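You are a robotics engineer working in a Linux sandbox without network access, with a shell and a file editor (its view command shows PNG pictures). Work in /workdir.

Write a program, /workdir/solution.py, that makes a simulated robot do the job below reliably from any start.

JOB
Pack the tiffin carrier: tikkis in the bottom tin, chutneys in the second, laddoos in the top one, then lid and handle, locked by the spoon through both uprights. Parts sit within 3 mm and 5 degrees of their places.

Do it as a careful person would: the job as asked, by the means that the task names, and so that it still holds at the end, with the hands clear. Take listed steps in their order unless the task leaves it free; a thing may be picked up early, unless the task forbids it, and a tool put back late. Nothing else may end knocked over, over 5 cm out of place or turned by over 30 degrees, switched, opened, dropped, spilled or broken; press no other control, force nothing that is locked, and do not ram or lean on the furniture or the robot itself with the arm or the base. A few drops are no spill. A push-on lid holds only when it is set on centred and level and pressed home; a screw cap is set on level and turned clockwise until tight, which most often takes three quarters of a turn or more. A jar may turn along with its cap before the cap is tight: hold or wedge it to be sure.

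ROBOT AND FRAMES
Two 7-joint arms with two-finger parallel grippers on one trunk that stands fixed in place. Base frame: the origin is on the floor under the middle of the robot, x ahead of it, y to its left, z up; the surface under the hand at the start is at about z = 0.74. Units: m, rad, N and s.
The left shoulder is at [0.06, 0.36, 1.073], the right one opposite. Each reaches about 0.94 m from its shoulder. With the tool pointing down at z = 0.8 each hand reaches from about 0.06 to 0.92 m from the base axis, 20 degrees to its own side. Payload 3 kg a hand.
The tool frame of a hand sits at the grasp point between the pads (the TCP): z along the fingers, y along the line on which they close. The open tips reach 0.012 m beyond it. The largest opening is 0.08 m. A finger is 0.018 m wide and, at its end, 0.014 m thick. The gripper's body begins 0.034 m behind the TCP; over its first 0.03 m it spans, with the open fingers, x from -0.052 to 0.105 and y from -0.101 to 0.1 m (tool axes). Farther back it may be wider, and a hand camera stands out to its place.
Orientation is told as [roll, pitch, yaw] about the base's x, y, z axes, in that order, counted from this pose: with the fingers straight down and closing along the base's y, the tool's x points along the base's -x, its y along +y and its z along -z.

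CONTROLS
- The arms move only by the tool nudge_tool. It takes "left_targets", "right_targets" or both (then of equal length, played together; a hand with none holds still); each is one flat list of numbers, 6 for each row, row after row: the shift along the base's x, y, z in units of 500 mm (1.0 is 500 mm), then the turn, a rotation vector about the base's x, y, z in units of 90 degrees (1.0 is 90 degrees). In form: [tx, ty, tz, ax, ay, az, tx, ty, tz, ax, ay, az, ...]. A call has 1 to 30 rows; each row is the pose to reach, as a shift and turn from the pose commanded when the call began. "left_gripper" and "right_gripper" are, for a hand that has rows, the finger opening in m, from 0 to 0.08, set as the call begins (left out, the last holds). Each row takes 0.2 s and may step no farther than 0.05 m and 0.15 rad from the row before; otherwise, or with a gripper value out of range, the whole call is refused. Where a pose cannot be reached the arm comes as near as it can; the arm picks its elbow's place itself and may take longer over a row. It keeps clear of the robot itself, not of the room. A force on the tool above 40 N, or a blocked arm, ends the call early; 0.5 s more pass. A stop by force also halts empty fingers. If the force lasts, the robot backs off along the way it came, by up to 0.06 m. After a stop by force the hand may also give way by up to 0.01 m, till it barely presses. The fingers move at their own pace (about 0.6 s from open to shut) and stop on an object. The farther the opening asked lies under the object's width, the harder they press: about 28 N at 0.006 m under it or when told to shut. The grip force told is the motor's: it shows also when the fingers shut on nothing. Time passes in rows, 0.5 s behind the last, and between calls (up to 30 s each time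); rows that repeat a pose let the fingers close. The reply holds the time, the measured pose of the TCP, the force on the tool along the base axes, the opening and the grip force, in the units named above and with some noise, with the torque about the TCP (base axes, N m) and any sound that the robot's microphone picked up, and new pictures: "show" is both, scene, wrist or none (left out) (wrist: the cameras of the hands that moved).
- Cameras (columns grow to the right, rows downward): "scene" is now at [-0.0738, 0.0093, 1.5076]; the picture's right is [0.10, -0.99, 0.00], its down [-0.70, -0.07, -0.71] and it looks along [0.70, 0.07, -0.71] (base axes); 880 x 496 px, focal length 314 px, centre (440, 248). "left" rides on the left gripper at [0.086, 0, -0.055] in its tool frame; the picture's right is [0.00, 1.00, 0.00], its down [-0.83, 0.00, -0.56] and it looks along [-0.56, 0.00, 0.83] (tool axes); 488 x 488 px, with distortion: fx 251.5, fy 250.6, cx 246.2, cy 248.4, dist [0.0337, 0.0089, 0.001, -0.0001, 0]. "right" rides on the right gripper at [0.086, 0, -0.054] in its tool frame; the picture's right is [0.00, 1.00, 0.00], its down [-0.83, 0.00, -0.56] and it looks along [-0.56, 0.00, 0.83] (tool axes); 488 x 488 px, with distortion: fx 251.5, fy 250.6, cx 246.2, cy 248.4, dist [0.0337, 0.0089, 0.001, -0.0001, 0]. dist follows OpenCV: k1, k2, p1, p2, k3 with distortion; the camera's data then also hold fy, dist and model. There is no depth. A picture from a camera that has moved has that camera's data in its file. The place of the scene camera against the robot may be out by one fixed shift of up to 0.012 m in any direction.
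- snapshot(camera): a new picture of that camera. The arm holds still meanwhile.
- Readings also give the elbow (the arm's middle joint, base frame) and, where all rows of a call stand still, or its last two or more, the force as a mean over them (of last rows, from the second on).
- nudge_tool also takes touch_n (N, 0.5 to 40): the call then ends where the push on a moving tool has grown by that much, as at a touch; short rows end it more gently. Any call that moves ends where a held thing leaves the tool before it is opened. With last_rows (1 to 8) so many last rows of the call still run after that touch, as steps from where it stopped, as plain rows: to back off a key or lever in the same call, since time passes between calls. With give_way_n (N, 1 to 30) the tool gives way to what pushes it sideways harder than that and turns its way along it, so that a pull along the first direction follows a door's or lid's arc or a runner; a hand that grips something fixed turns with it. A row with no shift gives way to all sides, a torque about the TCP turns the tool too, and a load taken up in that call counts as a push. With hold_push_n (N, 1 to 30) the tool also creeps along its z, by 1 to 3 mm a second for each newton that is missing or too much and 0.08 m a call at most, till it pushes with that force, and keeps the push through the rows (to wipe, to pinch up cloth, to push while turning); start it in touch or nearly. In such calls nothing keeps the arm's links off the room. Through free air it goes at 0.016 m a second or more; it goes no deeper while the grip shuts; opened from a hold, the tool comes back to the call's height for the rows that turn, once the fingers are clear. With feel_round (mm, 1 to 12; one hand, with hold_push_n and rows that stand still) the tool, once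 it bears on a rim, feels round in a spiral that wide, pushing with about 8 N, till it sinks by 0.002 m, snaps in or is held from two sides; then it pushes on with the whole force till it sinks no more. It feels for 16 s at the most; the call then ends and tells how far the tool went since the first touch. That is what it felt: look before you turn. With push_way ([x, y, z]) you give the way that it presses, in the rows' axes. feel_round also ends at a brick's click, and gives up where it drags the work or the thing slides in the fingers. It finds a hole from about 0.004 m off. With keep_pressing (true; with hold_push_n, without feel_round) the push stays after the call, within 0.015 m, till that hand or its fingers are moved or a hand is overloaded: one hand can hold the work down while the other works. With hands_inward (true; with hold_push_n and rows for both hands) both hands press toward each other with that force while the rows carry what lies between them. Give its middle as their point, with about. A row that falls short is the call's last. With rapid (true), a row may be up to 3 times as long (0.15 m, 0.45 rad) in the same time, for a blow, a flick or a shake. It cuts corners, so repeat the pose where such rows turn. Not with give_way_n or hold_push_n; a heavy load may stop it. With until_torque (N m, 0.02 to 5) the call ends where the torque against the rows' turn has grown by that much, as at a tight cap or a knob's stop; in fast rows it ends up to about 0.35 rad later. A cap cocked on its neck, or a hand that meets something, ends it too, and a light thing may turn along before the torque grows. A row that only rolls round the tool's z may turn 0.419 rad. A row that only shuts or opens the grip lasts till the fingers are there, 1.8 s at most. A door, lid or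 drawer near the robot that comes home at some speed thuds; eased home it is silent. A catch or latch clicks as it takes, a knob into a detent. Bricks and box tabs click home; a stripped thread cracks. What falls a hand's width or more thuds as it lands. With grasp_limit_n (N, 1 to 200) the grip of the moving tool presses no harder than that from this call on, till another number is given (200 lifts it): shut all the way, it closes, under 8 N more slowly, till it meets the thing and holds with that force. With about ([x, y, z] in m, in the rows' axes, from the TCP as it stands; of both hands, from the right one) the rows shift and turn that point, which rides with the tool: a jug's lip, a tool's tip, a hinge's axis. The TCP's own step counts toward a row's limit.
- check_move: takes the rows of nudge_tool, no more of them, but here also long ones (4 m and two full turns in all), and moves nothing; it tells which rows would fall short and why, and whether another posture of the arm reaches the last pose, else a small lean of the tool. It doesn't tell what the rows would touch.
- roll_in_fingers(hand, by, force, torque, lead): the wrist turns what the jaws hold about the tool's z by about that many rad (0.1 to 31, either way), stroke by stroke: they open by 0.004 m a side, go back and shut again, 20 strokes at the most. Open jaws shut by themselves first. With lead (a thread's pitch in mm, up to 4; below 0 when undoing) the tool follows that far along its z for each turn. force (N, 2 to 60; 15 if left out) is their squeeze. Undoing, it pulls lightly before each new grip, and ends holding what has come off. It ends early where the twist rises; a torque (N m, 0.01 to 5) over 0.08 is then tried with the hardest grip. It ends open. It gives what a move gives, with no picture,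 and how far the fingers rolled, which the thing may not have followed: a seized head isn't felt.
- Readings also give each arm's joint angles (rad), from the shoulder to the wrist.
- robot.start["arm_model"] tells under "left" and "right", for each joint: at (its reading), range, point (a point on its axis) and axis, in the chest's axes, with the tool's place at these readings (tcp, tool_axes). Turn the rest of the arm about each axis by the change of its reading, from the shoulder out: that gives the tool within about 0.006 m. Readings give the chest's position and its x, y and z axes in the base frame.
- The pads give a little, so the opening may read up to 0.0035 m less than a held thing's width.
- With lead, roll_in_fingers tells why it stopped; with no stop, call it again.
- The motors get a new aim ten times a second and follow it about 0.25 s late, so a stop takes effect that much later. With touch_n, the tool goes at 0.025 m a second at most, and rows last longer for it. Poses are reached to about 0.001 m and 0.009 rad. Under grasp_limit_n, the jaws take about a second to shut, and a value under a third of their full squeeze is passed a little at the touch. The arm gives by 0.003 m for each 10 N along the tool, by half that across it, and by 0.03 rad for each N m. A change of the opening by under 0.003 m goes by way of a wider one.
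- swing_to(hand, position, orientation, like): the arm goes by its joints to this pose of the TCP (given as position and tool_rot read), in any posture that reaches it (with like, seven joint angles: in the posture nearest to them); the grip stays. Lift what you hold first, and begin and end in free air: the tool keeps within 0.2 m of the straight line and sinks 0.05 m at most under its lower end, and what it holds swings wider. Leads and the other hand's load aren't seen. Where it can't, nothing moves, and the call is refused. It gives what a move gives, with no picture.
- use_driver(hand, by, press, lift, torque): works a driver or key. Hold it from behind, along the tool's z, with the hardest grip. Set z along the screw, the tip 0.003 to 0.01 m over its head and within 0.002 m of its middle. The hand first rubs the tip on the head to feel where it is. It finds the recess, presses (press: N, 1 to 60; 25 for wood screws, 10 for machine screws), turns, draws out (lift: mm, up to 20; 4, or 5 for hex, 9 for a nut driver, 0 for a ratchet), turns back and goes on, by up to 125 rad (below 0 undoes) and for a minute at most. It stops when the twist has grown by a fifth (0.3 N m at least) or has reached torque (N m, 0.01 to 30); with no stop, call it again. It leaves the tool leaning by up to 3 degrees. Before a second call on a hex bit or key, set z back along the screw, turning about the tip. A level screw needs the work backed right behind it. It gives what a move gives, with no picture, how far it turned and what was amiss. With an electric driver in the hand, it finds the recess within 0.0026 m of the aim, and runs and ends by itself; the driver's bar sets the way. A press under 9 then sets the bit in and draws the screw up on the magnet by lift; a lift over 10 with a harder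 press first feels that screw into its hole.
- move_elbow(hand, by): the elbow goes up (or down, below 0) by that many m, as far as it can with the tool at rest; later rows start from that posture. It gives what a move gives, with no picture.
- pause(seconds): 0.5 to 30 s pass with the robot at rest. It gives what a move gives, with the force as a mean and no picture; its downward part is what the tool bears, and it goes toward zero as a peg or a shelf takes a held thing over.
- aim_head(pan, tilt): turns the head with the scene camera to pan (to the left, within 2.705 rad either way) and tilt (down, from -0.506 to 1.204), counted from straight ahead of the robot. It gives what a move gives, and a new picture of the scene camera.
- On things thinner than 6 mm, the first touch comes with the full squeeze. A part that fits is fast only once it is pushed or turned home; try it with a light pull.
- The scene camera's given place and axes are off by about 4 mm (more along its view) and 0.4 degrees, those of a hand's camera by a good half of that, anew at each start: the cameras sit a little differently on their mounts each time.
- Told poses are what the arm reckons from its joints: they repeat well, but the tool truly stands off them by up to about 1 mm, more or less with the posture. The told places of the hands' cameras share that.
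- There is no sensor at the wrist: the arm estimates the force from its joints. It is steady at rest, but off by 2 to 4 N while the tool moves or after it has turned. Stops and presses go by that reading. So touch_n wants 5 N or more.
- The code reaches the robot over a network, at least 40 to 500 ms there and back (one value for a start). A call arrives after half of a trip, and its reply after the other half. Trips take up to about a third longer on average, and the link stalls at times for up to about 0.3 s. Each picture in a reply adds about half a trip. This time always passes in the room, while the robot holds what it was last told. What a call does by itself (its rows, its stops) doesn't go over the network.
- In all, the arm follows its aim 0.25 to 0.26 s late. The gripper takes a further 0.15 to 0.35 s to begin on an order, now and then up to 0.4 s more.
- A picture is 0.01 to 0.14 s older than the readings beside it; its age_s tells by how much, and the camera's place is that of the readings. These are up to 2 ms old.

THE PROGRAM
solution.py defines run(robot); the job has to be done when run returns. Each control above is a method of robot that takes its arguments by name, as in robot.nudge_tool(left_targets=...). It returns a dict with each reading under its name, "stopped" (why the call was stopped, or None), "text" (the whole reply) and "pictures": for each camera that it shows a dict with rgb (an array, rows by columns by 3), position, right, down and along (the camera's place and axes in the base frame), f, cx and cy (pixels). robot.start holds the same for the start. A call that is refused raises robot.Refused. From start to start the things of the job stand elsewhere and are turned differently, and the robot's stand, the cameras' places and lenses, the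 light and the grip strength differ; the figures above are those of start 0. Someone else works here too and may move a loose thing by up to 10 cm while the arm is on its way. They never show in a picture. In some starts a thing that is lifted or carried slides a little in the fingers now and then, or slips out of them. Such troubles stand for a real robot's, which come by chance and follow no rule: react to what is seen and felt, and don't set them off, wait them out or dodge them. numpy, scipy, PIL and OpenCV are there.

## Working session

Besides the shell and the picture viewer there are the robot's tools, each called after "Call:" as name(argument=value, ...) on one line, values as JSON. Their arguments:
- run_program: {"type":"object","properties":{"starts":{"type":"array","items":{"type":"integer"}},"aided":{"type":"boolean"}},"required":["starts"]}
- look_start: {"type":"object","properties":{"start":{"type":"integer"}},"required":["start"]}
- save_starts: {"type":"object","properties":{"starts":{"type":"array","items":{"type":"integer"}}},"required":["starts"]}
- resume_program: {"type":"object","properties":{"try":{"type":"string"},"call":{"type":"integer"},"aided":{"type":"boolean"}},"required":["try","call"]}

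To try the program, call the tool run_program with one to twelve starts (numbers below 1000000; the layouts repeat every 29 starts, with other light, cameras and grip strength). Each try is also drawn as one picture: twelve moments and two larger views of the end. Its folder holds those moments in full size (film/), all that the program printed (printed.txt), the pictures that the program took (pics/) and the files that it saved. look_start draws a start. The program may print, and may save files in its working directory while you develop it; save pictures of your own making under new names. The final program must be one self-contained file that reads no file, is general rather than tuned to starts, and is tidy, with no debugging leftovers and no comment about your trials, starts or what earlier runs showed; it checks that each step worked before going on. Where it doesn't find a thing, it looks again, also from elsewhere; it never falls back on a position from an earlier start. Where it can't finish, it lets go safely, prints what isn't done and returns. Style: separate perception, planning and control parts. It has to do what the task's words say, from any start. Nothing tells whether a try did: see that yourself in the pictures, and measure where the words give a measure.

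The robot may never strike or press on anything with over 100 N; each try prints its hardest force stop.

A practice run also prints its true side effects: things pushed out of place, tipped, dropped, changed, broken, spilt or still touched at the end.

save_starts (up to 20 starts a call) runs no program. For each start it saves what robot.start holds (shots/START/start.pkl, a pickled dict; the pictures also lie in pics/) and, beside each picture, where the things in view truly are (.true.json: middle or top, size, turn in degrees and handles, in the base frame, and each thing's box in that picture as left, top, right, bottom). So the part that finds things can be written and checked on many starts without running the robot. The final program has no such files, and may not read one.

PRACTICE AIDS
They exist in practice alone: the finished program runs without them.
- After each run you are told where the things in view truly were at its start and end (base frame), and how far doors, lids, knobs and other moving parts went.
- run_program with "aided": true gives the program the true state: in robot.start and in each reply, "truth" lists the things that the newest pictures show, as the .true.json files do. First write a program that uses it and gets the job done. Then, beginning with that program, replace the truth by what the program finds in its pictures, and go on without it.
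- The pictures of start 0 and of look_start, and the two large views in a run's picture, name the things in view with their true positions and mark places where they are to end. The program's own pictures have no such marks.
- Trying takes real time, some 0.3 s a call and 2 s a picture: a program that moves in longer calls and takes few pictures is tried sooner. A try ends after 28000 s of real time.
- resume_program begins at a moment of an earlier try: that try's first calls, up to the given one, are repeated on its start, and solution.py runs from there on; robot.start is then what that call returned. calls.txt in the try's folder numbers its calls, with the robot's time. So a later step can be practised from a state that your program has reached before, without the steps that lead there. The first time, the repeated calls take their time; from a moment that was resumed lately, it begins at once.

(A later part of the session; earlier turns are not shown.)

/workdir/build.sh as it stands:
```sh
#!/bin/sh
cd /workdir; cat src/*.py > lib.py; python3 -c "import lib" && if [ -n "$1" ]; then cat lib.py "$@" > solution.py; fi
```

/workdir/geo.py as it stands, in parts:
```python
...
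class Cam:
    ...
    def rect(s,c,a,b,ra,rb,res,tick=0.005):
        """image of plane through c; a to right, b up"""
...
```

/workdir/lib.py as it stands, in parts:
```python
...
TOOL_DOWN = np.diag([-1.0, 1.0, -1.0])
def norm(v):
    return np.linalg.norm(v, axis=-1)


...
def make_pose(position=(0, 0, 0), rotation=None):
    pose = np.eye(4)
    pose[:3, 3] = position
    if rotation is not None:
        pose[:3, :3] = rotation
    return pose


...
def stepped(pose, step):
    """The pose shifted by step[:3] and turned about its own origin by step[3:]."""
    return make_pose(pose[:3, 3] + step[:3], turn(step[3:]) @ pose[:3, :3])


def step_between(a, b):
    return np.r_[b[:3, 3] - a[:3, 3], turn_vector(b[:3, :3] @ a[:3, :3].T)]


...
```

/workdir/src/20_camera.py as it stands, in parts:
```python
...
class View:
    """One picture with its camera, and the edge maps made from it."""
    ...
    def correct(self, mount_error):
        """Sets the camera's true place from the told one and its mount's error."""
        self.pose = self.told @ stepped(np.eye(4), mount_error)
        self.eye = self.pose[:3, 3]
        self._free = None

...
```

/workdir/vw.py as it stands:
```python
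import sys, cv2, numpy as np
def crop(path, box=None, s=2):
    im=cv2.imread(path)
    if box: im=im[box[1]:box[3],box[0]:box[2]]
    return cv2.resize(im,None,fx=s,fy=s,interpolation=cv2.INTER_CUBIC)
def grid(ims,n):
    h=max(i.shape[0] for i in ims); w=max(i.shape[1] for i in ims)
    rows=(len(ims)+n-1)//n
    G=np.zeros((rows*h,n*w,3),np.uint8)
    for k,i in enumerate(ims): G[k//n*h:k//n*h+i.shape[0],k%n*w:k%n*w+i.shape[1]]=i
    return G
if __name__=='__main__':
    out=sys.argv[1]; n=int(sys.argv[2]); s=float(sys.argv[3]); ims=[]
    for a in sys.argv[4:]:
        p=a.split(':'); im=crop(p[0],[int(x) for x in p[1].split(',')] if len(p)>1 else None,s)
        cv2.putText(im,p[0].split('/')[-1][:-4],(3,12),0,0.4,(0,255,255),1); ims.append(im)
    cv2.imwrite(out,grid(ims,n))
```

View /workdir/v/a.png

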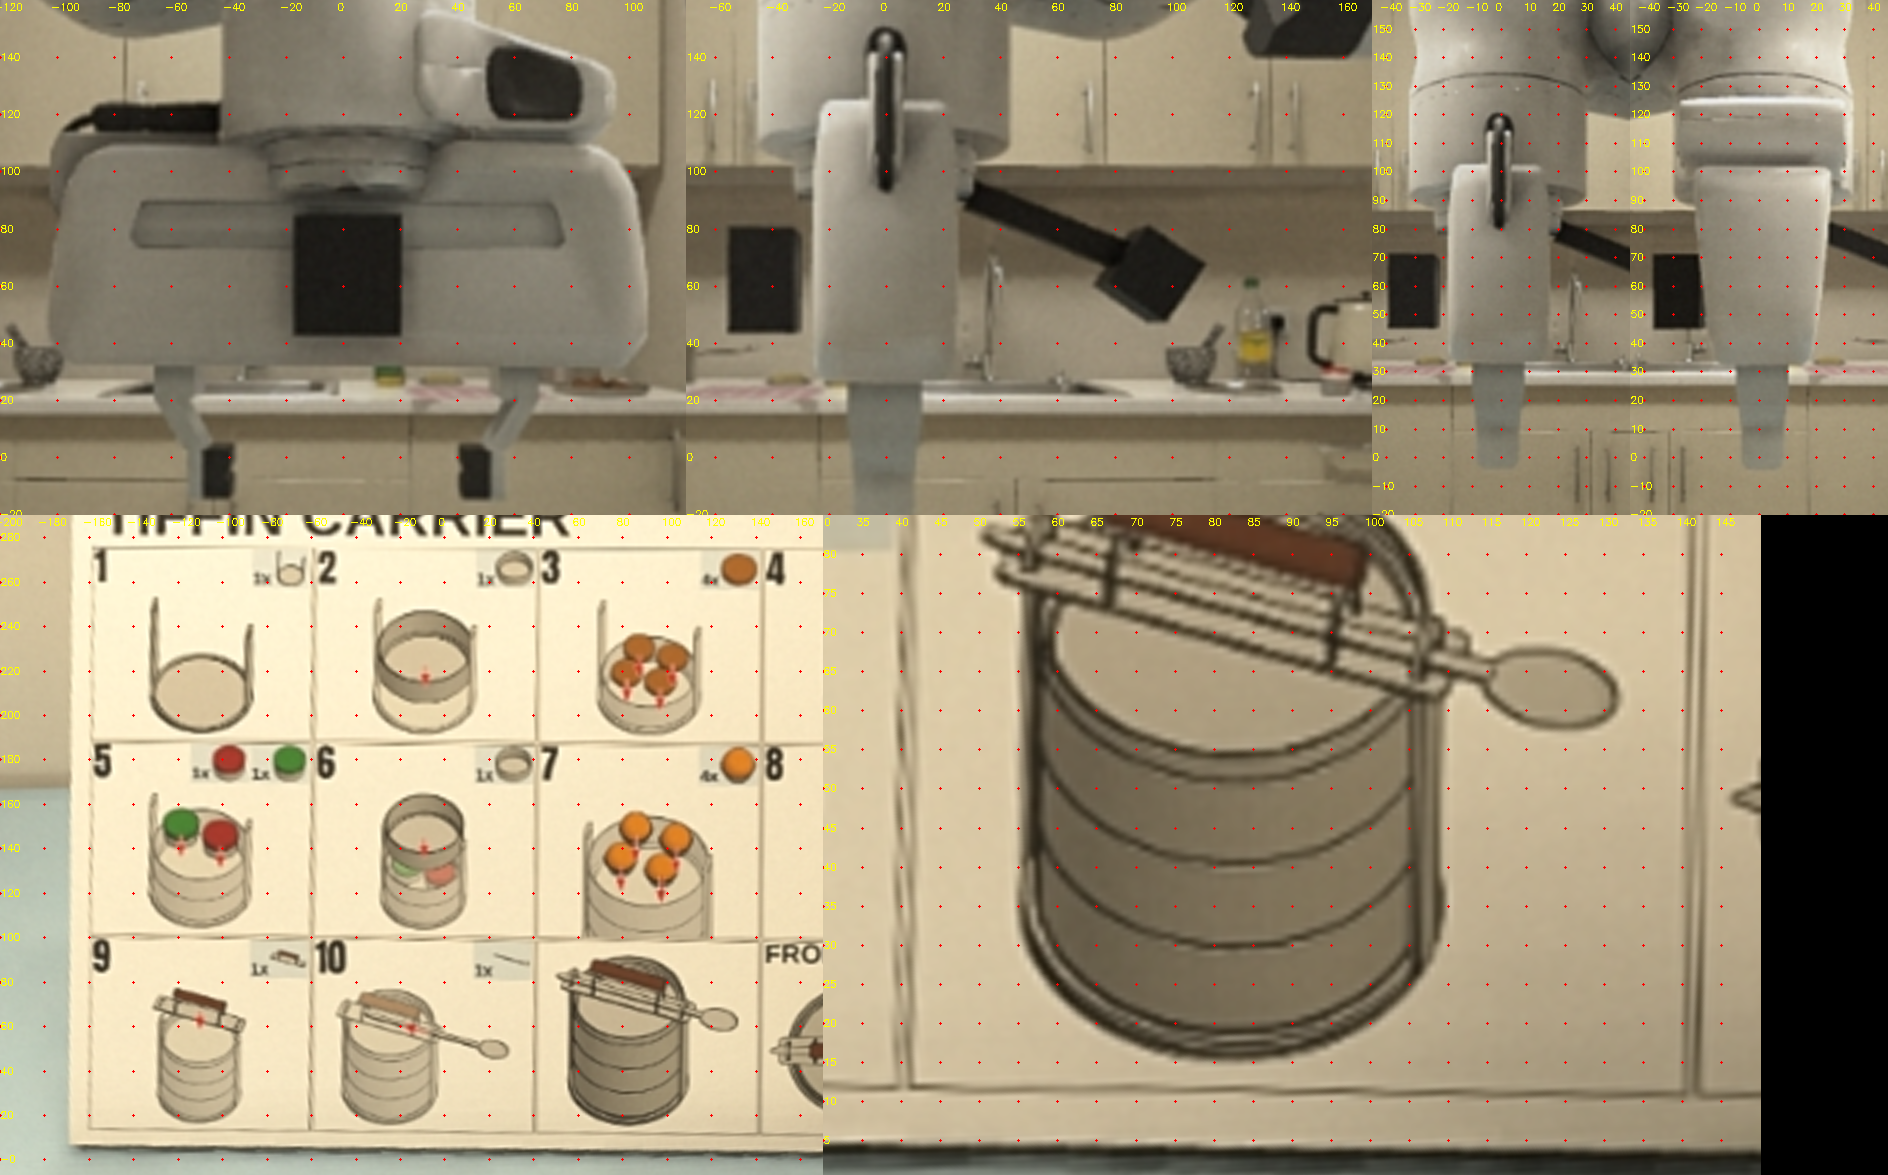

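```bash
cd /workdir; python3 - <<'E'
from geo import *
o,rt,up=pickle.load(open('card1.pkl','rb'))
i1=[Cam(n).rect(o,rt,up,(0.14,0.245),(0.033,0.063),0.0001,0.005) for n in ('005/037','004/025_l')]
b=Cam('004/025_l')
i2=[c.rect(o,rt,up,(x,x+0.07),(y,y+0.07),0.0002,None) for c,x,y in [(Cam('005/037'),0.057,0.188),(Cam('005/039'),-0.145,0.1),(Cam('005/037'),0.057,0.1)]]
cv2.imwrite('v/a.png',grid(i1+[grid(i2,3)],1))
E
```

```text
(no output)
```

View /workdir/v/a.png

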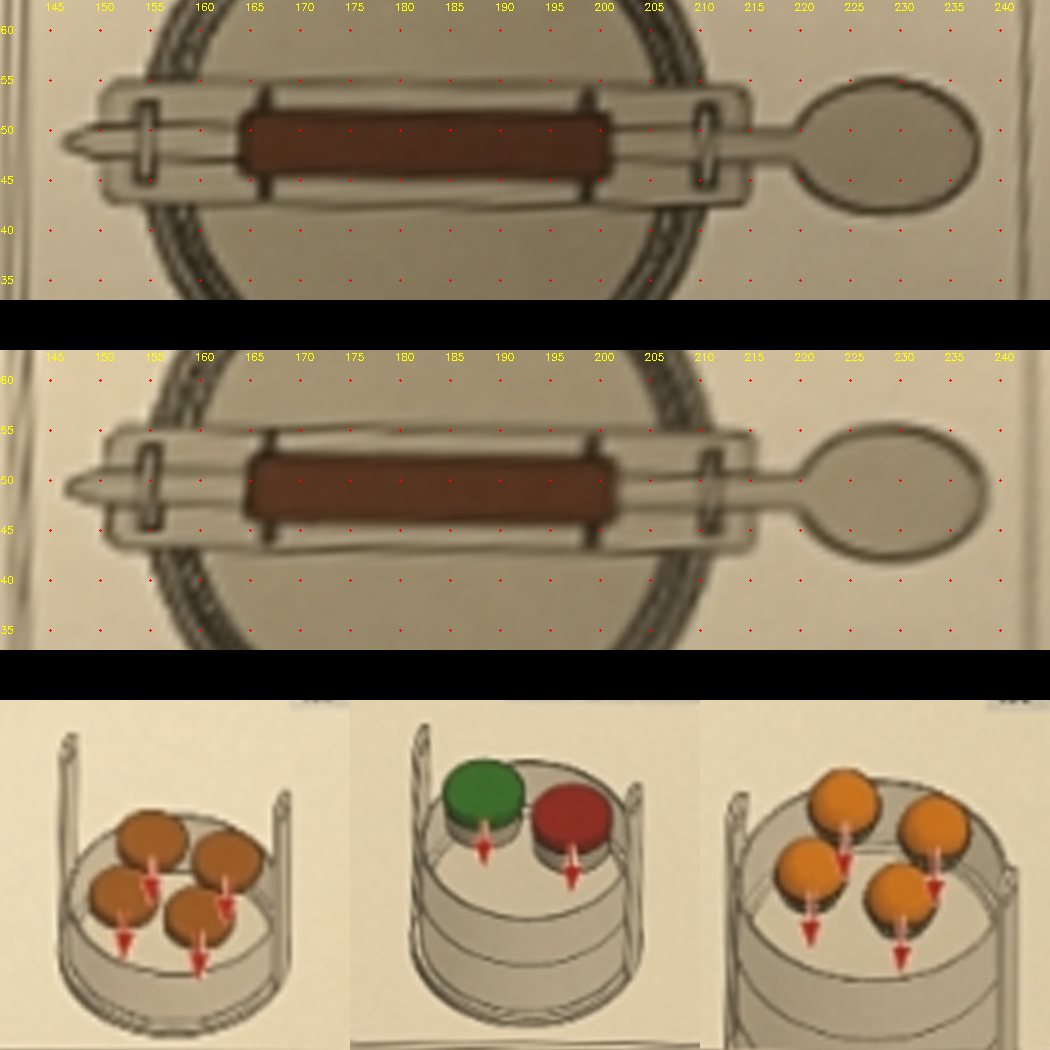

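```bash
cd /workdir; df -h . | tail -1; du -sh runs/005_start1; cat > src/60_control.py <<'E'

# ============================================================================
# Control
# ============================================================================

class Trouble(Exception):
    """A step did not go as planned; the job looks again and tries anew."""


def blend(a, b, share):
    return stepped(a, share * step_between(a, b))


def timed_rows(path, stride, count=0):
    """Poses along a path, one per row, that speed up and slow down gently."""
    steps = np.array([step_between(a, b) for a, b in zip(path, path[1:])])
    lengths = np.maximum(norm(steps[:, :3]) / stride, norm(steps[:, 3:]) / 0.135) + 1e-9
    marks = np.r_[0, np.cumsum(lengths)]
    count = max(count, int(np.ceil(marks[-1] + min(2, 2 * marks[-1]))))
    rows = np.arange(count)
    speeds = np.minimum(3, np.minimum(rows + 1, count - rows))
    places = np.interp(np.cumsum(speeds) / speeds.sum() * marks[-1], marks, np.arange(len(path)))
    legs = np.minimum(places.astype(int), len(path) - 2)
    return [blend(path[leg], path[leg + 1], place - leg) for leg, place in zip(legs, places)]


class Rig:
    """The robot, its latest readings and its two arms."""

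    def __init__(self, robot):
        self.robot, self.readings = robot, dict(robot.start)
        self.left, self.right = self.arms = [Arm(self, side) for side in ("left", "right")]

    def call(self, control, **arguments):
        try:
            reply = getattr(self.robot, control)(**arguments)
        except self.robot.Refused as refusal:
            raise Trouble(f"{control} was refused: {refusal}") from refusal
        self.readings.update(reply)
        return reply

    def other(self, arm):
        return self.right if arm is self.left else self.left

    def play(self, paths, stride=0.04, **options):
        """Moves arms through their paths together. Gives why that stopped early, or None."""
        paths = {arm: [arm.pose, *path] for arm, path in paths.items()}
        count = max(len(timed_rows(path, stride)) for path in paths.values())
        rows = {arm: [path[0], *timed_rows(path, stride, count)] for arm, path in paths.items()}
        for part in np.array_split(np.arange(1, count + 1), -(-count // 22)):
            targets = {}
            for arm, poses in rows.items():
                steps = np.array([step_between(poses[part[0] - 1], poses[k]) for k in part])
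                targets[arm.side + "_targets"] = (
                    steps / np.repeat([0.5, np.pi / 2], 3)).ravel().tolist()
            stopped = self.call("nudge_tool", **targets, **options)["stopped"]
            if stopped:
                return stopped
        return None


class Arm:
    """One arm with its gripper and camera."""

    def __init__(self, rig, side):
        self.rig, self.side = rig, side
        self.mount_error = np.zeros(6)

    def reading(self, name):
        return np.array(self.rig.readings[f"{self.side}_{name}"], float)

    @property
    def pose(self):
        attitude = Rotation.from_euler("xyz", self.reading("tool_rot")).as_matrix()
        return make_pose(self.reading("position"), attitude @ TOOL_DOWN)

    @property
    def opening(self):
        return float(self.reading("width"))

    def look(self):
        picture = self.rig.call("snapshot", camera=self.side)["pictures"][self.side]
        view = View(picture, self.pose, self.opening)
        view.correct(self.mount_error)
        return view

E
cat > rec.py <<'E'


# ---- development recorder
import pickle as _pickle
_run = run
class _Rec:
    def __init__(s, robot):
        s._r = robot; s.Refused = robot.Refused; s.start = robot.start; s.log = [("start", {}, s._strip(robot.start))]
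    def _strip(s, rep):
        rep = dict(rep)
        rep["pictures"] = {c: {k: v for k, v in p.items() if k != "rgb"} for c, p in (rep.get("pictures") or {}).items()}
        return rep
    def __getattr__(s, name):
        f = getattr(s._r, name)
        def g(**kw):
            try:
                rep = f(**kw)
            except s._r.Refused as e:
                s.log.append((name, kw, {"refused": str(e)})); raise
            s.log.append((name, kw, s._strip(rep))); return rep
        return g
def run(robot):
    import builtins
    r = _Rec(robot)
    globals()["print"] = lambda *a, **k: builtins.print(f"[{len(r.log)-1}]", *a, **k)
    try:
        _run(r)
    finally:
        _pickle.dump(r.log, open("log.pkl", "wb"))
        builtins.print(" " * 2200)
E
cat > t_survey.py <<'E'
def run(robot):
    rig=Rig(robot)
    for x,z,yl,yr in [(0.56,1.10,0.17,-0.32),(0.56,1.10,0.40,-0.10),(0.56,1.10,0.60,0.12),(0.68,1.02,0.50,0.0),(0.68,1.02,0.25,-0.22)]:
        print(rig.play({rig.left:[make_pose([x,yl,z],TOOL_DOWN)],rig.right:[make_pose([x,yr,z],TOOL_DOWN)]}),rig.left.pose[:3,3],rig.right.pose[:3,3])
        for a in rig.arms: a.look()
E
./build.sh t_survey.py rec.py
```

```text
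/dev/vda        252G  1.5G   80G   2% /
21M	runs/005_start1
```

Call:
run_program(starts=[0,2,5,10,11,13,17,18,21,25], aided=true)

```text
start 0: the program ran to its end; ended at 17 s after 15 calls; force stops 0; side effects: none; picture: runs/006_start0/film.png
truly, at the start (base frame, m): tiffin frame middle [0.842, 0.015, 0.824], turned -8.0 degrees; tiffin tin middle [0.632, 0.208, 0.776], turned -90.0 degrees; tiffin tin middle [0.624, 0.426, 0.776], turned 149.0 degrees; tiffin tin middle [0.797, 0.208, 0.776], turned -90.0 degrees; shallow tiffin lid middle [0.838, 0.402, 0.761], turned 169.0 degrees; fried tikki middle [0.585, -0.031, 0.748], turned 8.0 degrees; laddoo middle [0.645, -0.052, 0.756], turned 9.0 degrees; fried tikki middle [0.589, -0.213, 0.76], turned -132.0 degrees; laddoo middle [0.66, -0.252, 0.768], turned -83.0 degrees; fried tikki middle [0.596, -0.337, 0.76], turned 17.0 degrees; laddoo middle [0.669, -0.328, 0.768], turned -83.0 degrees; fried tikki middle [0.605, -0.412, 0.76], turned 67.0 degrees; laddoo middle [0.667, -0.386, 0.768], turned 32.0 degrees; mint chutney middle [0.757, -0.131, 0.768], turned -138.0 degrees; tamarind chutney middle [0.844, -0.157, 0.768], turned -77.0 degrees; carrying handle middle [0.751, -0.325, 0.787], turned -83.0 degrees
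truly, at the end (base frame, m): tiffin frame middle [0.842, 0.015, 0.824], turned -8.0 degrees; tiffin tin middle [0.632, 0.208, 0.776], turned -90.0 degrees; tiffin tin middle [0.624, 0.426, 0.776], turned 149.0 degrees; tiffin tin middle [0.797, 0.208, 0.776], turned -90.0 degrees; shallow tiffin lid middle [0.838, 0.402, 0.761], turned 169.0 degrees; fried tikki middle [0.585, -0.031, 0.748], turned 8.0 degrees; laddoo middle [0.645, -0.052, 0.756], turned 9.0 degrees; fried tikki middle [0.589, -0.213, 0.76], turned -132.0 degrees; laddoo middle [0.66, -0.252, 0.768], turned -83.0 degrees; fried tikki middle [0.596, -0.337, 0.76], turned 17.0 degrees; laddoo middle [0.669, -0.328, 0.768], turned -83.0 degrees; fried tikki middle [0.605, -0.412, 0.76], turned 67.0 degrees; laddoo middle [0.667, -0.386, 0.768], turned 32.0 degrees; mint chutney middle [0.757, -0.131, 0.768], turned -138.0 degrees; tamarind chutney middle [0.844, -0.157, 0.768], turned -77.0 degrees; carrying handle middle [0.751, -0.325, 0.787], turned -83.0 degrees
[1] None [0.5594 0.1703 1.0999] [ 0.5601 -0.3205  1.1004]
[4] None [0.5596 0.3995 1.1004] [ 0.5597 -0.0998  1.1002]
[7] None [0.561  0.6001 1.0997] [0.5598 0.1203 1.0988]
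[10] None [0.6801 0.4996 1.0192] [ 6.808e-01 -5.000e-04  1.020e+00]
[13] None [0.6794 0.2503 1.0202] [ 0.6796 -0.2193  1.0209]

start 2: the program ran to its end; ended at 19 s after 15 calls; force stops 0; side effects: none; picture: runs/006_start2/film.png
truly, at the start (base frame, m): tiffin frame middle [0.801, 0.116, 0.824], turned -7.0 degrees; tiffin tin middle [0.678, 0.321, 0.776], turned -92.0 degrees; tiffin tin middle [0.662, 0.578, 0.774], turned -20.0 degrees; tiffin tin middle [0.861, 0.309, 0.776], turned -141.0 degrees; shallow tiffin lid middle [0.88, 0.506, 0.761], turned -69.0 degrees; fried tikki middle [0.662, 0.016, 0.757], turned 101.0 degrees; laddoo middle [0.709, -0.066, 0.768], turned -14.0 degrees; fried tikki middle [0.653, -0.13, 0.76], turned 165.0 degrees; laddoo middle [0.718, -0.121, 0.768], turned -92.0 degrees; fried tikki middle [0.643, -0.195, 0.76], turned 8.0 degrees; laddoo middle [0.716, -0.197, 0.768], turned -92.0 degrees; fried tikki middle [0.585, -0.292, 0.754], turned -124.0 degrees; laddoo middle [0.706, -0.252, 0.768], turned -9.0 degrees; mint chutney middle [0.8, -0.034, 0.768], turned -92.0 degrees; tamarind chutney middle [0.881, -0.036, 0.768], turned -92.0 degrees; carrying handle middle [0.797, -0.207, 0.787], turned -92.0 degrees
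truly, at the end (base frame, m): tiffin frame middle [0.801, 0.116, 0.824], turned -7.0 degrees; tiffin tin middle [0.678, 0.321, 0.776], turned -92.0 degrees; tiffin tin middle [0.662, 0.578, 0.774], turned -20.0 degrees; tiffin tin middle [0.861, 0.309, 0.776], turned -141.0 degrees; shallow tiffin lid middle [0.88, 0.506, 0.761], turned -69.0 degrees; fried tikki middle [0.662, 0.016, 0.757], turned 101.0 degrees; laddoo middle [0.709, -0.066, 0.768], turned -14.0 degrees; fried tikki middle [0.653, -0.13, 0.76], turned 165.0 degrees; laddoo middle [0.718, -0.121, 0.768], turned -92.0 degrees; fried tikki middle [0.643, -0.195, 0.76], turned 8.0 degrees; laddoo middle [0.716, -0.197, 0.768], turned -92.0 degrees; fried tikki middle [0.585, -0.292, 0.754], turned -124.0 degrees; laddoo middle [0.706, -0.252, 0.768], turned -9.0 degrees; mint chutney middle [0.8, -0.034, 0.768], turned -92.0 degrees; tamarind chutney middle [0.881, -0.036, 0.768], turned -92.0 degrees; carrying handle middle [0.797, -0.207, 0.787], turned -92.0 degrees
[1] None [0.5595 0.1698 1.0995] [ 0.5594 -0.3202  1.1004]
[4] None [0.5606 0.4004 1.1   ] [ 0.5605 -0.0994  1.0997]
[7] None [0.5595 0.5999 1.1003] [0.5598 0.1193 1.0997]
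[10] None [0.6808 0.5    1.0198] [0.6802 0.     1.0201]
[13] None [0.6794 0.2496 1.0205] [ 0.6799 -0.22    1.0201]

start 5: the program ran to its end; ended at 16 s after 15 calls; force stops 0; side effects: none; picture: runs/006_start5/film.png
truly, at the start (base frame, m): tiffin frame middle [0.791, 0.052, 0.824], turned -82.0 degrees; tiffin tin middle [0.638, 0.246, 0.776], turned -86.0 degrees; tiffin tin middle [0.641, 0.479, 0.776], turned 13.0 degrees; tiffin tin middle [0.802, 0.259, 0.776], turned -86.0 degrees; shallow tiffin lid middle [0.824, 0.429, 0.761], turned -152.0 degrees; fried tikki middle [0.609, -0.022, 0.748], turned -66.0 degrees; laddoo middle [0.652, -0.095, 0.768], turned -178.0 degrees; fried tikki middle [0.596, -0.173, 0.76], turned -45.0 degrees; laddoo middle [0.669, -0.179, 0.768], turned -95.0 degrees; fried tikki middle [0.59, -0.248, 0.76], turned 5.0 degrees; laddoo middle [0.662, -0.254, 0.768], turned -95.0 degrees; fried tikki middle [0.583, -0.324, 0.76], turned 55.0 degrees; laddoo middle [0.656, -0.33, 0.768], turned -95.0 degrees; mint chutney middle [0.755, -0.096, 0.768], turned -95.0 degrees; tamarind chutney middle [0.859, -0.114, 0.768], turned -128.0 degrees; carrying handle middle [0.743, -0.268, 0.787], turned -95.0 degrees
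truly, at the end (base frame, m): tiffin frame middle [0.791, 0.052, 0.824], turned -82.0 degrees; tiffin tin middle [0.638, 0.246, 0.776], turned -86.0 degrees; tiffin tin middle [0.641, 0.479, 0.776], turned 13.0 degrees; tiffin tin middle [0.802, 0.259, 0.776], turned -86.0 degrees; shallow tiffin lid middle [0.824, 0.429, 0.761], turned -152.0 degrees; fried tikki middle [0.609, -0.022, 0.748], turned -66.0 degrees; laddoo middle [0.652, -0.095, 0.768], turned -178.0 degrees; fried tikki middle [0.596, -0.173, 0.76], turned -45.0 degrees; laddoo middle [0.669, -0.179, 0.768], turned -95.0 degrees; fried tikki middle [0.59, -0.248, 0.76], turned 5.0 degrees; laddoo middle [0.662, -0.254, 0.768], turned -95.0 degrees; fried tikki middle [0.583, -0.324, 0.76], turned 55.0 degrees; laddoo middle [0.656, -0.33, 0.768], turned -95.0 degrees; mint chutney middle [0.755, -0.096, 0.768], turned -95.0 degrees; tamarind chutney middle [0.859, -0.114, 0.768], turned -128.0 degrees; carrying handle middle [0.743, -0.268, 0.787], turned -95.0 degrees
[1] None [0.5596 0.1696 1.1001] [ 0.5594 -0.3202  1.1002]
[4] None [0.5604 0.4013 1.0999] [ 0.5607 -0.0996  1.0993]
[7] None [0.5598 0.5997 1.1   ] [0.5595 0.1197 1.0992]
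[10] None [0.6802 0.4992 1.02  ] [6.8070e-01 3.0000e-04 1.0214e+00]
[13] None [0.6802 0.2503 1.0198] [ 0.6796 -0.2205  1.0199]

start 10: the program ran to its end; ended at 14 s after 15 calls; force stops 0; side effects: none; picture: runs/006_start10/film.png
truly, at the start (base frame, m): tiffin frame middle [0.734, 0.211, 0.824], turned -85.0 degrees; tiffin tin middle [0.595, 0.387, 0.776], turned 95.0 degrees; tiffin tin middle [0.568, 0.588, 0.776], turned -140.0 degrees; tiffin tin middle [0.795, 0.4, 0.776], turned -87.0 degrees; shallow tiffin lid middle [0.794, 0.59, 0.761], turned -122.0 degrees; fried tikki middle [0.537, 0.132, 0.748], turned -75.0 degrees; laddoo middle [0.618, 0.151, 0.756], turned 172.0 degrees; fried tikki middle [0.595, -0.022, 0.76], turned -40.0 degrees; laddoo middle [0.668, -0.022, 0.768], turned -90.0 degrees; fried tikki middle [0.595, -0.098, 0.76], turned 10.0 degrees; laddoo middle [0.668, -0.098, 0.768], turned -90.0 degrees; fried tikki middle [0.549, -0.199, 0.757], turned -15.0 degrees; laddoo middle [0.668, -0.174, 0.768], turned -90.0 degrees; mint chutney middle [0.766, 0.051, 0.768], turned 3.0 degrees; tamarind chutney middle [0.884, 0.07, 0.764], turned 163.0 degrees; carrying handle middle [0.75, -0.105, 0.787], turned -90.0 degrees
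truly, at the end (base frame, m): tiffin frame middle [0.734, 0.211, 0.824], turned -85.0 degrees; tiffin tin middle [0.595, 0.387, 0.776], turned 95.0 degrees; tiffin tin middle [0.568, 0.588, 0.776], turned -140.0 degrees; tiffin tin middle [0.795, 0.4, 0.776], turned -87.0 degrees; shallow tiffin lid middle [0.794, 0.59, 0.761], turned -122.0 degrees; fried tikki middle [0.537, 0.132, 0.748], turned -75.0 degrees; laddoo middle [0.618, 0.151, 0.756], turned 172.0 degrees; fried tikki middle [0.595, -0.022, 0.76], turned -40.0 degrees; laddoo middle [0.668, -0.022, 0.768], turned -90.0 degrees; fried tikki middle [0.595, -0.098, 0.76], turned 10.0 degrees; laddoo middle [0.668, -0.098, 0.768], turned -90.0 degrees; fried tikki middle [0.549, -0.199, 0.757], turned -15.0 degrees; laddoo middle [0.668, -0.174, 0.768], turned -90.0 degrees; mint chutney middle [0.766, 0.051, 0.768], turned 3.0 degrees; tamarind chutney middle [0.884, 0.07, 0.764], turned 163.0 degrees; carrying handle middle [0.75, -0.105, 0.787], turned -90.0 degrees
[1] None [0.5596 0.1696 1.1002] [ 0.5604 -0.3204  1.0999]
[4] None [0.56   0.4002 1.1   ] [ 0.5593 -0.0991  1.1   ]
[7] None [0.5605 0.6004 1.0999] [0.5606 0.1188 1.0999]
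[10] None [0.6794 0.4996 1.0198] [6.8010e-01 5.0000e-04 1.0201e+00]
[13] None [0.6803 0.2498 1.0202] [ 0.6798 -0.2206  1.0205]

start 11: the program ran to its end; ended at 20 s after 15 calls; force stops 0; side effects: none; picture: runs/006_start11/film.png
truly, at the start (base frame, m): tiffin frame middle [0.824, 0.081, 0.824], turned 6.0 degrees; tiffin tin middle [0.616, 0.272, 0.776], turned -93.0 degrees; tiffin tin middle [0.59, 0.499, 0.776], turned 57.0 degrees; tiffin tin middle [0.78, 0.264, 0.776], turned -93.0 degrees; shallow tiffin lid middle [0.862, 0.46, 0.761], turned -136.0 degrees; fried tikki middle [0.592, -0.052, 0.76], turned 90.0 degrees; laddoo middle [0.683, 0.048, 0.757], turned -53.0 degrees; fried tikki middle [0.595, -0.172, 0.76], turned -40.0 degrees; laddoo middle [0.668, -0.172, 0.768], turned -90.0 degrees; fried tikki middle [0.595, -0.248, 0.76], turned 10.0 degrees; laddoo middle [0.668, -0.248, 0.768], turned -90.0 degrees; fried tikki middle [0.572, -0.33, 0.76], turned -106.0 degrees; laddoo middle [0.668, -0.324, 0.768], turned -90.0 degrees; mint chutney middle [0.747, -0.082, 0.768], turned -90.0 degrees; tamarind chutney middle [0.823, -0.057, 0.768], turned 179.0 degrees; carrying handle middle [0.75, -0.255, 0.787], turned -90.0 degrees
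truly, at the end (base frame, m): tiffin frame middle [0.824, 0.081, 0.824], turned 6.0 degrees; tiffin tin middle [0.616, 0.272, 0.776], turned -93.0 degrees; tiffin tin middle [0.59, 0.499, 0.776], turned 57.0 degrees; tiffin tin middle [0.78, 0.264, 0.776], turned -93.0 degrees; shallow tiffin lid middle [0.862, 0.46, 0.761], turned -136.0 degrees; fried tikki middle [0.592, -0.052, 0.76], turned 90.0 degrees; laddoo middle [0.683, 0.048, 0.757], turned -53.0 degrees; fried tikki middle [0.595, -0.172, 0.76], turned -40.0 degrees; laddoo middle [0.668, -0.172, 0.768], turned -90.0 degrees; fried tikki middle [0.595, -0.248, 0.76], turned 10.0 degrees; laddoo middle [0.668, -0.248, 0.768], turned -90.0 degrees; fried tikki middle [0.572, -0.33, 0.76], turned -106.0 degrees; laddoo middle [0.668, -0.324, 0.768], turned -90.0 degrees; mint chutney middle [0.747, -0.082, 0.768], turned -90.0 degrees; tamarind chutney middle [0.823, -0.057, 0.768], turned 179.0 degrees; carrying handle middle [0.75, -0.255, 0.787], turned -90.0 degrees
] None [0.5601 0.1704 1.1004] [ 0.5603 -0.3199  1.1002]
[4] None [0.5605 0.3998 1.0997] [ 0.5599 -0.0998  1.0996]
[7] None [0.5589 0.5995 1.0996] [0.5598 0.1193 1.1   ]
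[10] None [0.6809 0.4996 1.0198] [ 6.8020e-01 -4.0000e-04  1.0195e+00]
[13] None [0.6795 0.2506 1.0204] [ 0.6798 -0.219   1.0207]

start 13: the program ran to its end; ended at 13 s after 15 calls; force stops 0; side effects: none; picture: runs/006_start13/film.png
truly, at the start (base frame, m): tiffin frame middle [0.755, 0.015, 0.824], turned -86.0 degrees; tiffin tin middle [0.64, 0.202, 0.776], turned -89.0 degrees; tiffin tin middle [0.631, 0.431, 0.776], turned -121.0 degrees; tiffin tin middle [0.805, 0.205, 0.776], turned -89.0 degrees; shallow tiffin lid middle [0.881, 0.396, 0.76], turned -152.0 degrees; fried tikki middle [0.542, -0.052, 0.748], turned 48.0 degrees; laddoo middle [0.643, -0.144, 0.768], turned -123.0 degrees; fried tikki middle [0.593, -0.217, 0.76], turned -129.0 degrees; laddoo middle [0.661, -0.235, 0.768], turned -87.0 degrees; fried tikki middle [0.561, -0.314, 0.76], turned -66.0 degrees; laddoo middle [0.628, -0.31, 0.768], turned -81.0 degrees; fried tikki middle [0.547, -0.389, 0.756], turned 125.0 degrees; laddoo middle [0.67, -0.386, 0.768], turned -87.0 degrees; mint chutney middle [0.735, -0.14, 0.768], turned -87.0 degrees; tamarind chutney middle [0.817, -0.136, 0.768], turned -87.0 degrees; carrying handle middle [0.748, -0.313, 0.787], turned -87.0 degrees
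truly, at the end (base frame, m): tiffin frame middle [0.755, 0.015, 0.824], turned -86.0 degrees; tiffin tin middle [0.64, 0.202, 0.776], turned -89.0 degrees; tiffin tin middle [0.631, 0.431, 0.776], turned -121.0 degrees; tiffin tin middle [0.805, 0.205, 0.776], turned -89.0 degrees; shallow tiffin lid middle [0.881, 0.396, 0.76], turned -152.0 degrees; fried tikki middle [0.542, -0.052, 0.748], turned 48.0 degrees; laddoo middle [0.643, -0.144, 0.768], turned -123.0 degrees; fried tikki middle [0.593, -0.217, 0.76], turned -129.0 degrees; laddoo middle [0.661, -0.235, 0.768], turned -87.0 degrees; fried tikki middle [0.561, -0.314, 0.76], turned -66.0 degrees; laddoo middle [0.628, -0.31, 0.768], turned -81.0 degrees; fried tikki middle [0.547, -0.389, 0.756], turned 125.0 degrees; laddoo middle [0.67, -0.386, 0.768], turned -87.0 degrees; mint chutney middle [0.735, -0.14, 0.768], turned -87.0 degrees; tamarind chutney middle [0.817, -0.136, 0.768], turned -87.0 degrees; carrying handle middle [0.748, -0.313, 0.787], turned -87.0 degrees
[1] None [0.5597 0.17   1.1002] [ 0.5598 -0.3197  1.0998]
[4] None [0.5606 0.4001 1.0996] [ 0.5603 -0.1     1.1   ]
[7] None [0.5593 0.5998 1.1001] [0.5597 0.1194 1.0998]
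[10] None [0.6806 0.4998 1.0199] [6.8000e-01 2.0000e-04 1.0195e+00]
[13] None [0.679  0.2498 1.0196] [ 0.6803 -0.2194  1.0207]

start 17: the program ran to its end; ended at 16 s after 15 calls; force stops 0; side effects: none; picture: runs/006_start17/film.png
truly, at the start (base frame, m): tiffin frame middle [0.606, 0.223, 0.824], turned 164.0 degrees; tiffin tin middle [0.62, 0.437, 0.776], turned -97.0 degrees; tiffin tin middle [0.644, 0.649, 0.776], turned 18.0 degrees; tiffin tin middle [0.784, 0.416, 0.776], turned -97.0 degrees; shallow tiffin lid middle [0.833, 0.577, 0.761], turned 75.0 degrees; fried tikki middle [0.544, 0.089, 0.748], turned 2.0 degrees; laddoo middle [0.69, 0.059, 0.768], turned -92.0 degrees; fried tikki middle [0.607, 0.019, 0.76], turned 133.0 degrees; laddoo middle [0.677, -0.051, 0.768], turned -127.0 degrees; fried tikki middle [0.597, -0.103, 0.76], turned 8.0 degrees; laddoo middle [0.67, -0.105, 0.768], turned -92.0 degrees; fried tikki middle [0.55, -0.184, 0.758], turned 118.0 degrees; laddoo middle [0.668, -0.181, 0.768], turned -92.0 degrees; mint chutney middle [0.769, 0.04, 0.768], turned -7.0 degrees; tamarind chutney middle [0.869, 0.068, 0.768], turned 148.0 degrees; carrying handle middle [0.752, -0.115, 0.787], turned -92.0 degrees
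truly, at the end (base frame, m): tiffin frame middle [0.606, 0.223, 0.824], turned 164.0 degrees; tiffin tin middle [0.62, 0.437, 0.776], turned -97.0 degrees; tiffin tin middle [0.644, 0.649, 0.776], turned 18.0 degrees; tiffin tin middle [0.784, 0.416, 0.776], turned -97.0 degrees; shallow tiffin lid middle [0.833, 0.577, 0.761], turned 75.0 degrees; fried tikki middle [0.544, 0.089, 0.748], turned 2.0 degrees; laddoo middle [0.69, 0.059, 0.768], turned -92.0 degrees; fried tikki middle [0.607, 0.019, 0.76], turned 133.0 degrees; laddoo middle [0.677, -0.051, 0.768], turned -127.0 degrees; fried tikki middle [0.597, -0.103, 0.76], turned 8.0 degrees; laddoo middle [0.67, -0.105, 0.768], turned -92.0 degrees; fried tikki middle [0.55, -0.184, 0.758], turned 118.0 degrees; laddoo middle [0.668, -0.181, 0.768], turned -92.0 degrees; mint chutney middle [0.769, 0.04, 0.768], turned -7.0 degrees; tamarind chutney middle [0.869, 0.068, 0.768], turned 148.0 degrees; carrying handle middle [0.752, -0.115, 0.787], turned -92.0 degrees
] None [0.5592 0.1698 1.1   ] [ 0.5601 -0.3207  1.1001]
[4] None [0.561  0.3996 1.1004] [ 0.5603 -0.1     1.0998]
[7] None [0.5596 0.5997 1.0995] [0.5596 0.1212 1.1008]
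[10] None [0.6797 0.5007 1.0202] [ 6.7960e-01 -3.0000e-04  1.0199e+00]
[13] None [0.6799 0.2508 1.0198] [ 0.6806 -0.2204  1.0194]

start 18: the program ran to its end; ended at 17 s after 15 calls; force stops 0; side effects: none; picture: runs/006_start18/film.png
truly, at the start (base frame, m): tiffin frame middle [0.817, 0.118, 0.824], turned -74.0 degrees; tiffin tin middle [0.625, 0.31, 0.776], turned -90.0 degrees; tiffin tin middle [0.625, 0.475, 0.776], turned -90.0 degrees; tiffin tin middle [0.79, 0.311, 0.776], turned -90.0 degrees; shallow tiffin lid middle [0.791, 0.571, 0.758], turned -10.0 degrees; fried tikki middle [0.576, 0.013, 0.757], turned -117.0 degrees; laddoo middle [0.638, 0.082, 0.758], turned -133.0 degrees; fried tikki middle [0.558, -0.088, 0.76], turned 36.0 degrees; laddoo middle [0.668, -0.122, 0.768], turned -90.0 degrees; fried tikki middle [0.55, -0.19, 0.757], turned -6.0 degrees; laddoo middle [0.641, -0.187, 0.768], turned 169.0 degrees; fried tikki middle [0.546, -0.263, 0.756], turned 157.0 degrees; laddoo middle [0.668, -0.274, 0.768], turned -90.0 degrees; mint chutney middle [0.747, -0.032, 0.768], turned -90.0 degrees; tamarind chutney middle [0.829, -0.032, 0.768], turned -90.0 degrees; carrying handle middle [0.75, -0.205, 0.787], turned -90.0 degrees
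truly, at the end (base frame, m): tiffin frame middle [0.817, 0.118, 0.824], turned -74.0 degrees; tiffin tin middle [0.625, 0.31, 0.776], turned -90.0 degrees; tiffin tin middle [0.625, 0.475, 0.776], turned -90.0 degrees; tiffin tin middle [0.79, 0.311, 0.776], turned -90.0 degrees; shallow tiffin lid middle [0.791, 0.571, 0.758], turned -10.0 degrees; fried tikki middle [0.576, 0.013, 0.757], turned -117.0 degrees; laddoo middle [0.638, 0.082, 0.758], turned -133.0 degrees; fried tikki middle [0.558, -0.088, 0.76], turned 36.0 degrees; laddoo middle [0.668, -0.122, 0.768], turned -90.0 degrees; fried tikki middle [0.55, -0.19, 0.757], turned -6.0 degrees; laddoo middle [0.641, -0.187, 0.768], turned 169.0 degrees; fried tikki middle [0.546, -0.263, 0.756], turned 157.0 degrees; laddoo middle [0.668, -0.274, 0.768], turned -90.0 degrees; mint chutney middle [0.747, -0.032, 0.768], turned -90.0 degrees; tamarind chutney middle [0.829, -0.032, 0.768], turned -90.0 degrees; carrying handle middle [0.75, -0.205, 0.787], turned -90.0 degrees
] None [0.5602 0.17   1.1002] [ 0.5595 -0.3199  1.1003]
[4] None [0.5599 0.4001 1.1   ] [ 0.56   -0.1001  1.0994]
[7] None [0.5598 0.6003 1.0992] [0.5601 0.1199 1.1   ]
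[10] None [0.6804 0.4988 1.0208] [ 6.7980e-01 -1.0000e-04  1.0203e+00]
[13] None [0.6795 0.2505 1.0196] [ 0.6802 -0.22    1.0202]

start 21: the program ran to its end; ended at 15 s after 15 calls; force stops 0; side effects: none; picture: runs/006_start21/film.png
truly, at the start (base frame, m): tiffin frame middle [0.832, 0.174, 0.824], turned 159.0 degrees; tiffin tin middle [0.635, 0.365, 0.776], turned -91.0 degrees; tiffin tin middle [0.647, 0.57, 0.776], turned -11.0 degrees; tiffin tin middle [0.8, 0.361, 0.776], turned -91.0 degrees; shallow tiffin lid middle [0.863, 0.599, 0.761], turned 22.0 degrees; fried tikki middle [0.595, 0.118, 0.748], turned 159.0 degrees; laddoo middle [0.67, 0.031, 0.768], turned 94.0 degrees; fried tikki middle [0.535, -0.077, 0.754], turned -111.0 degrees; laddoo middle [0.663, -0.077, 0.768], turned -88.0 degrees; fried tikki middle [0.593, -0.156, 0.76], turned 12.0 degrees; laddoo middle [0.666, -0.153, 0.768], turned -88.0 degrees; fried tikki middle [0.596, -0.232, 0.76], turned 62.0 degrees; laddoo middle [0.669, -0.229, 0.768], turned -88.0 degrees; mint chutney middle [0.739, 0.015, 0.768], turned -88.0 degrees; tamarind chutney middle [0.877, 0.016, 0.764], turned 148.0 degrees; carrying handle middle [0.748, -0.157, 0.787], turned -88.0 degrees
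truly, at the end (base frame, m): tiffin frame middle [0.832, 0.174, 0.824], turned 159.0 degrees; tiffin tin middle [0.635, 0.365, 0.776], turned -91.0 degrees; tiffin tin middle [0.647, 0.57, 0.776], turned -11.0 degrees; tiffin tin middle [0.8, 0.361, 0.776], turned -91.0 degrees; shallow tiffin lid middle [0.863, 0.599, 0.761], turned 22.0 degrees; fried tikki middle [0.595, 0.118, 0.748], turned 159.0 degrees; laddoo middle [0.67, 0.031, 0.768], turned 94.0 degrees; fried tikki middle [0.535, -0.077, 0.754], turned -111.0 degrees; laddoo middle [0.663, -0.077, 0.768], turned -88.0 degrees; fried tikki middle [0.593, -0.156, 0.76], turned 12.0 degrees; laddoo middle [0.666, -0.153, 0.768], turned -88.0 degrees; fried tikki middle [0.596, -0.232, 0.76], turned 62.0 degrees; laddoo middle [0.669, -0.229, 0.768], turned -88.0 degrees; mint chutney middle [0.739, 0.015, 0.768], turned -88.0 degrees; tamarind chutney middle [0.877, 0.016, 0.764], turned 148.0 degrees; carrying handle middle [0.748, -0.157, 0.787], turned -88.0 degrees
] None [0.5596 0.1693 1.1   ] [ 0.5602 -0.3205  1.1004]
[4] None [0.5601 0.4004 1.1002] [ 0.5596 -0.0992  1.0993]
[7] None [0.5595 0.6003 1.1   ] [0.5605 0.1201 1.0995]
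[10] None [0.6807 0.4995 1.0196] [ 6.8000e-01 -7.0000e-04  1.0207e+00]
[13] None [0.6796 0.2501 1.0202] [ 0.6799 -0.2201  1.0199]

start 25: the program ran to its end; ended at 18 s after 15 calls; force stops 0; side effects: none; picture: runs/006_start25/film.png
truly, at the start (base frame, m): tiffin frame middle [0.615, 0.131, 0.824], turned -174.0 degrees; tiffin tin middle [0.61, 0.312, 0.776], turned -92.0 degrees; tiffin tin middle [0.607, 0.495, 0.776], turned -82.0 degrees; tiffin tin middle [0.775, 0.306, 0.776], turned -92.0 degrees; shallow tiffin lid middle [0.782, 0.471, 0.761], turned -92.0 degrees; fried tikki middle [0.578, 0.013, 0.757], turned 177.0 degrees; laddoo middle [0.667, 0.034, 0.757], turned 169.0 degrees; fried tikki middle [0.562, -0.105, 0.76], turned -7.0 degrees; laddoo middle [0.668, -0.122, 0.768], turned -90.0 degrees; fried tikki middle [0.589, -0.178, 0.76], turned -141.0 degrees; laddoo middle [0.668, -0.198, 0.768], turned -90.0 degrees; fried tikki middle [0.595, -0.274, 0.76], turned 60.0 degrees; laddoo middle [0.674, -0.258, 0.768], turned -109.0 degrees; mint chutney middle [0.778, -0.004, 0.768], turned -75.0 degrees; tamarind chutney middle [0.856, -0.022, 0.768], turned -166.0 degrees; carrying handle middle [0.75, -0.205, 0.787], turned -90.0 degrees
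truly, at the end (base frame, m): tiffin frame middle [0.615, 0.131, 0.824], turned -174.0 degrees; tiffin tin middle [0.61, 0.312, 0.776], turned -92.0 degrees; tiffin tin middle [0.607, 0.495, 0.776], turned -82.0 degrees; tiffin tin middle [0.775, 0.306, 0.776], turned -92.0 degrees; shallow tiffin lid middle [0.782, 0.471, 0.761], turned -92.0 degrees; fried tikki middle [0.578, 0.013, 0.757], turned 177.0 degrees; laddoo middle [0.667, 0.034, 0.757], turned 169.0 degrees; fried tikki middle [0.562, -0.105, 0.76], turned -7.0 degrees; laddoo middle [0.668, -0.122, 0.768], turned -90.0 degrees; fried tikki middle [0.589, -0.178, 0.76], turned -141.0 degrees; laddoo middle [0.668, -0.198, 0.768], turned -90.0 degrees; fried tikki middle [0.595, -0.274, 0.76], turned 60.0 degrees; laddoo middle [0.674, -0.258, 0.768], turned -109.0 degrees; mint chutney middle [0.778, -0.004, 0.768], turned -75.0 degrees; tamarind chutney middle [0.856, -0.022, 0.768], turned -166.0 degrees; carrying handle middle [0.75, -0.205, 0.787], turned -90.0 degrees
[1] None [0.5597 0.1699 1.0997] [ 0.5599 -0.3202  1.0998]
[4] None [0.5606 0.4002 1.0995] [ 0.5602 -0.0996  1.1003]
[7] None [0.5603 0.5992 1.1007] [0.5596 0.1195 1.1   ]
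[10] None [0.6797 0.5009 1.0202] [6.8070e-01 6.0000e-04 1.0201e+00]
[13] None [0.6797 0.2493 1.0197] [ 0.6793 -0.2204  1.0204]
```

```bash
cd /workdir; ls runs runs/006*/ runs/006*/pics
```

```text
runs:
002_start1
004_start1
005_start1
006_start0
006_start10
006_start11
006_start13
006_start17
006_start18
006_start2
006_start21
006_start25
006_start5

runs/006_start0/:
calls.txt
film
film.png
log.pkl
pics
printed.txt
solution.py

runs/006_start0/pics:
000_left.json
000_left.png
000_right.json
000_right.png
000_scene.json
000_scene.png
002_left.json
002_left.png
003_right.json
003_right.png
006_left.json
006_left.png
007_right.json
007_right.png
009_left.json
009_left.png
010_right.json
010_right.png
013_left.json
013_left.png
014_right.json
014_right.png
016_left.json
016_left.png
017_right.json
017_right.png

runs/006_start10/:
calls.txt
film
film.png
log.pkl
pics
printed.txt
solution.py

runs/006_start10/pics:
000_left.json
000_left.png
000_right.json
000_right.png
000_scene.json
000_scene.png
002_left.json
002_left.png
003_right.json
003_right.png
005_left.json
005_left.png
007_right.json
007_right.png
009_left.json
009_left.png
010_right.json
010_right.png
013_left.json
013_left.png
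014_right.json
014_right.png
016_left.json
016_left.png
017_right.json
017_right.png

runs/006_start11/:
calls.txt
film
film.png
log.pkl
pics
printed.txt
solution.py

runs/006_start11/pics:
000_left.json
000_left.png
000_right.json
000_right.png
000_scene.json
000_scene.png
002_left.json
002_left.png
003_right.json
003_right.png
006_left.json
006_left.png
007_right.json
007_right.png
009_left.json
009_left.png
010_right.json
010_right.png
013_left.json
013_left.png
014_right.json
014_right.png
017_left.json
017_left.png
018_right.json
018_right.png

runs/006_start13/:
calls.txt
film
film.png
log.pkl
pics
printed.txt
solution.py

runs/006_start13/pics:
000_left.json
000_left.png
000_right.json
000_right.png
000_scene.json
000_scene.png
002_left.json
002_left.png
003_right.json
003_right.png
005_left.json
005_left.png
006_right.json
006_right.png
009_left.json
009_left.png
010_right.json
010_right.png
012_left.json
012_left.png
013_right.json
013_right.png
016_left.json
016_left.png
017_right.json
017_right.png

runs/006_start17/:
calls.txt
film
film.png
log.pkl
pics
printed.txt
solution.py

runs/006_start17/pics:
000_left.json
000_left.png
000_right.json
000_right.png
000_scene.json
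000_scene.png
002_left.json
002_left.png
003_right.json
003_right.png
006_left.json
006_left.png
007_right.json
007_right.png
009_left.json
009_left.png
010_right.json
010_right.png
013_left.json
013_left.png
014_right.json
014_right.png
016_left.json
016_left.png
017_right.json
017_right.png

runs/006_start18/:
calls.txt
film
film.png
log.pkl
pics
printed.txt
solution.py

runs/006_start18/pics:
000_left.json
000_left.png
000_right.json
000_right.png
000_scene.json
000_scene.png
002_left.json
002_left.png
003_right.json
003_right.png
006_left.json
006_left.png
007_right.json
007_right.png
009_left.json
009_left.png
010_right.json
010_right.png
013_left.json
013_left.png
014_right.json
014_right.png
016_left.json
016_left.png
017_right.json
017_right.png

runs/006_start2/:
calls.txt
film
film.png
log.pkl
pics
printed.txt
solution.py

runs/006_start2/pics:
000_left.json
000_left.png
000_right.json
000_right.png
000_scene.json
000_scene.png
002_left.json
002_left.png
003_right.json
003_right.png
006_left.json
006_left.png
007_right.json
007_right.png
009_left.json
009_left.png
010_right.json
010_right.png
013_left.json
013_left.png
014_right.json
014_right.png
016_left.json
016_left.png
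017_right.json
017_right.png

runs/006_start21/:
calls.txt
film
film.png
log.pkl
pics
printed.txt
solution.py

runs/006_start21/pics:
000_left.json
000_left.png
000_right.json
000_right.png
000_scene.json
000_scene.png
002_left.json
002_left.png
003_right.json
003_right.png
006_left.json
006_left.png
007_right.json
007_right.png
009_left.json
009_left.png
010_right.json
010_right.png
013_left.json
013_left.png
014_right.json
014_right.png
016_left.json
016_left.png
017_right.json
017_right.png

runs/006_start25/:
calls.txt
film
film.png
log.pkl
pics
printed.txt
solution.py

runs/006_start25/pics:
000_left.json
000_left.png
000_right.json
000_right.png
000_scene.json
000_scene.png
002_left.json
002_left.png
003_right.json
003_right.png
006_left.json
006_left.png
007_right.json
007_right.png
009_left.json
009_left.png
010_right.json
010_right.png
013_left.json
013_left.png
014_right.json
014_right.png
017_left.json
017_left.png
018_right.json
018_right.png

runs/006_start5/:
calls.txt
film
film.png
log.pkl
pics
printed.txt
solution.py

runs/006_start5/pics:
000_left.json
000_left.png
000_right.json
000_right.png
000_scene.json
000_scene.png
002_left.json
002_left.png
003_right.json
003_right.png
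006_left.json
006_left.png
007_right.json
007_right.png
009_left.json
009_left.png
010_right.json
010_right.png
013_left.json
013_left.png
014_right.json
014_right.png
016_left.json
016_left.png
017_right.json
017_right.png
```

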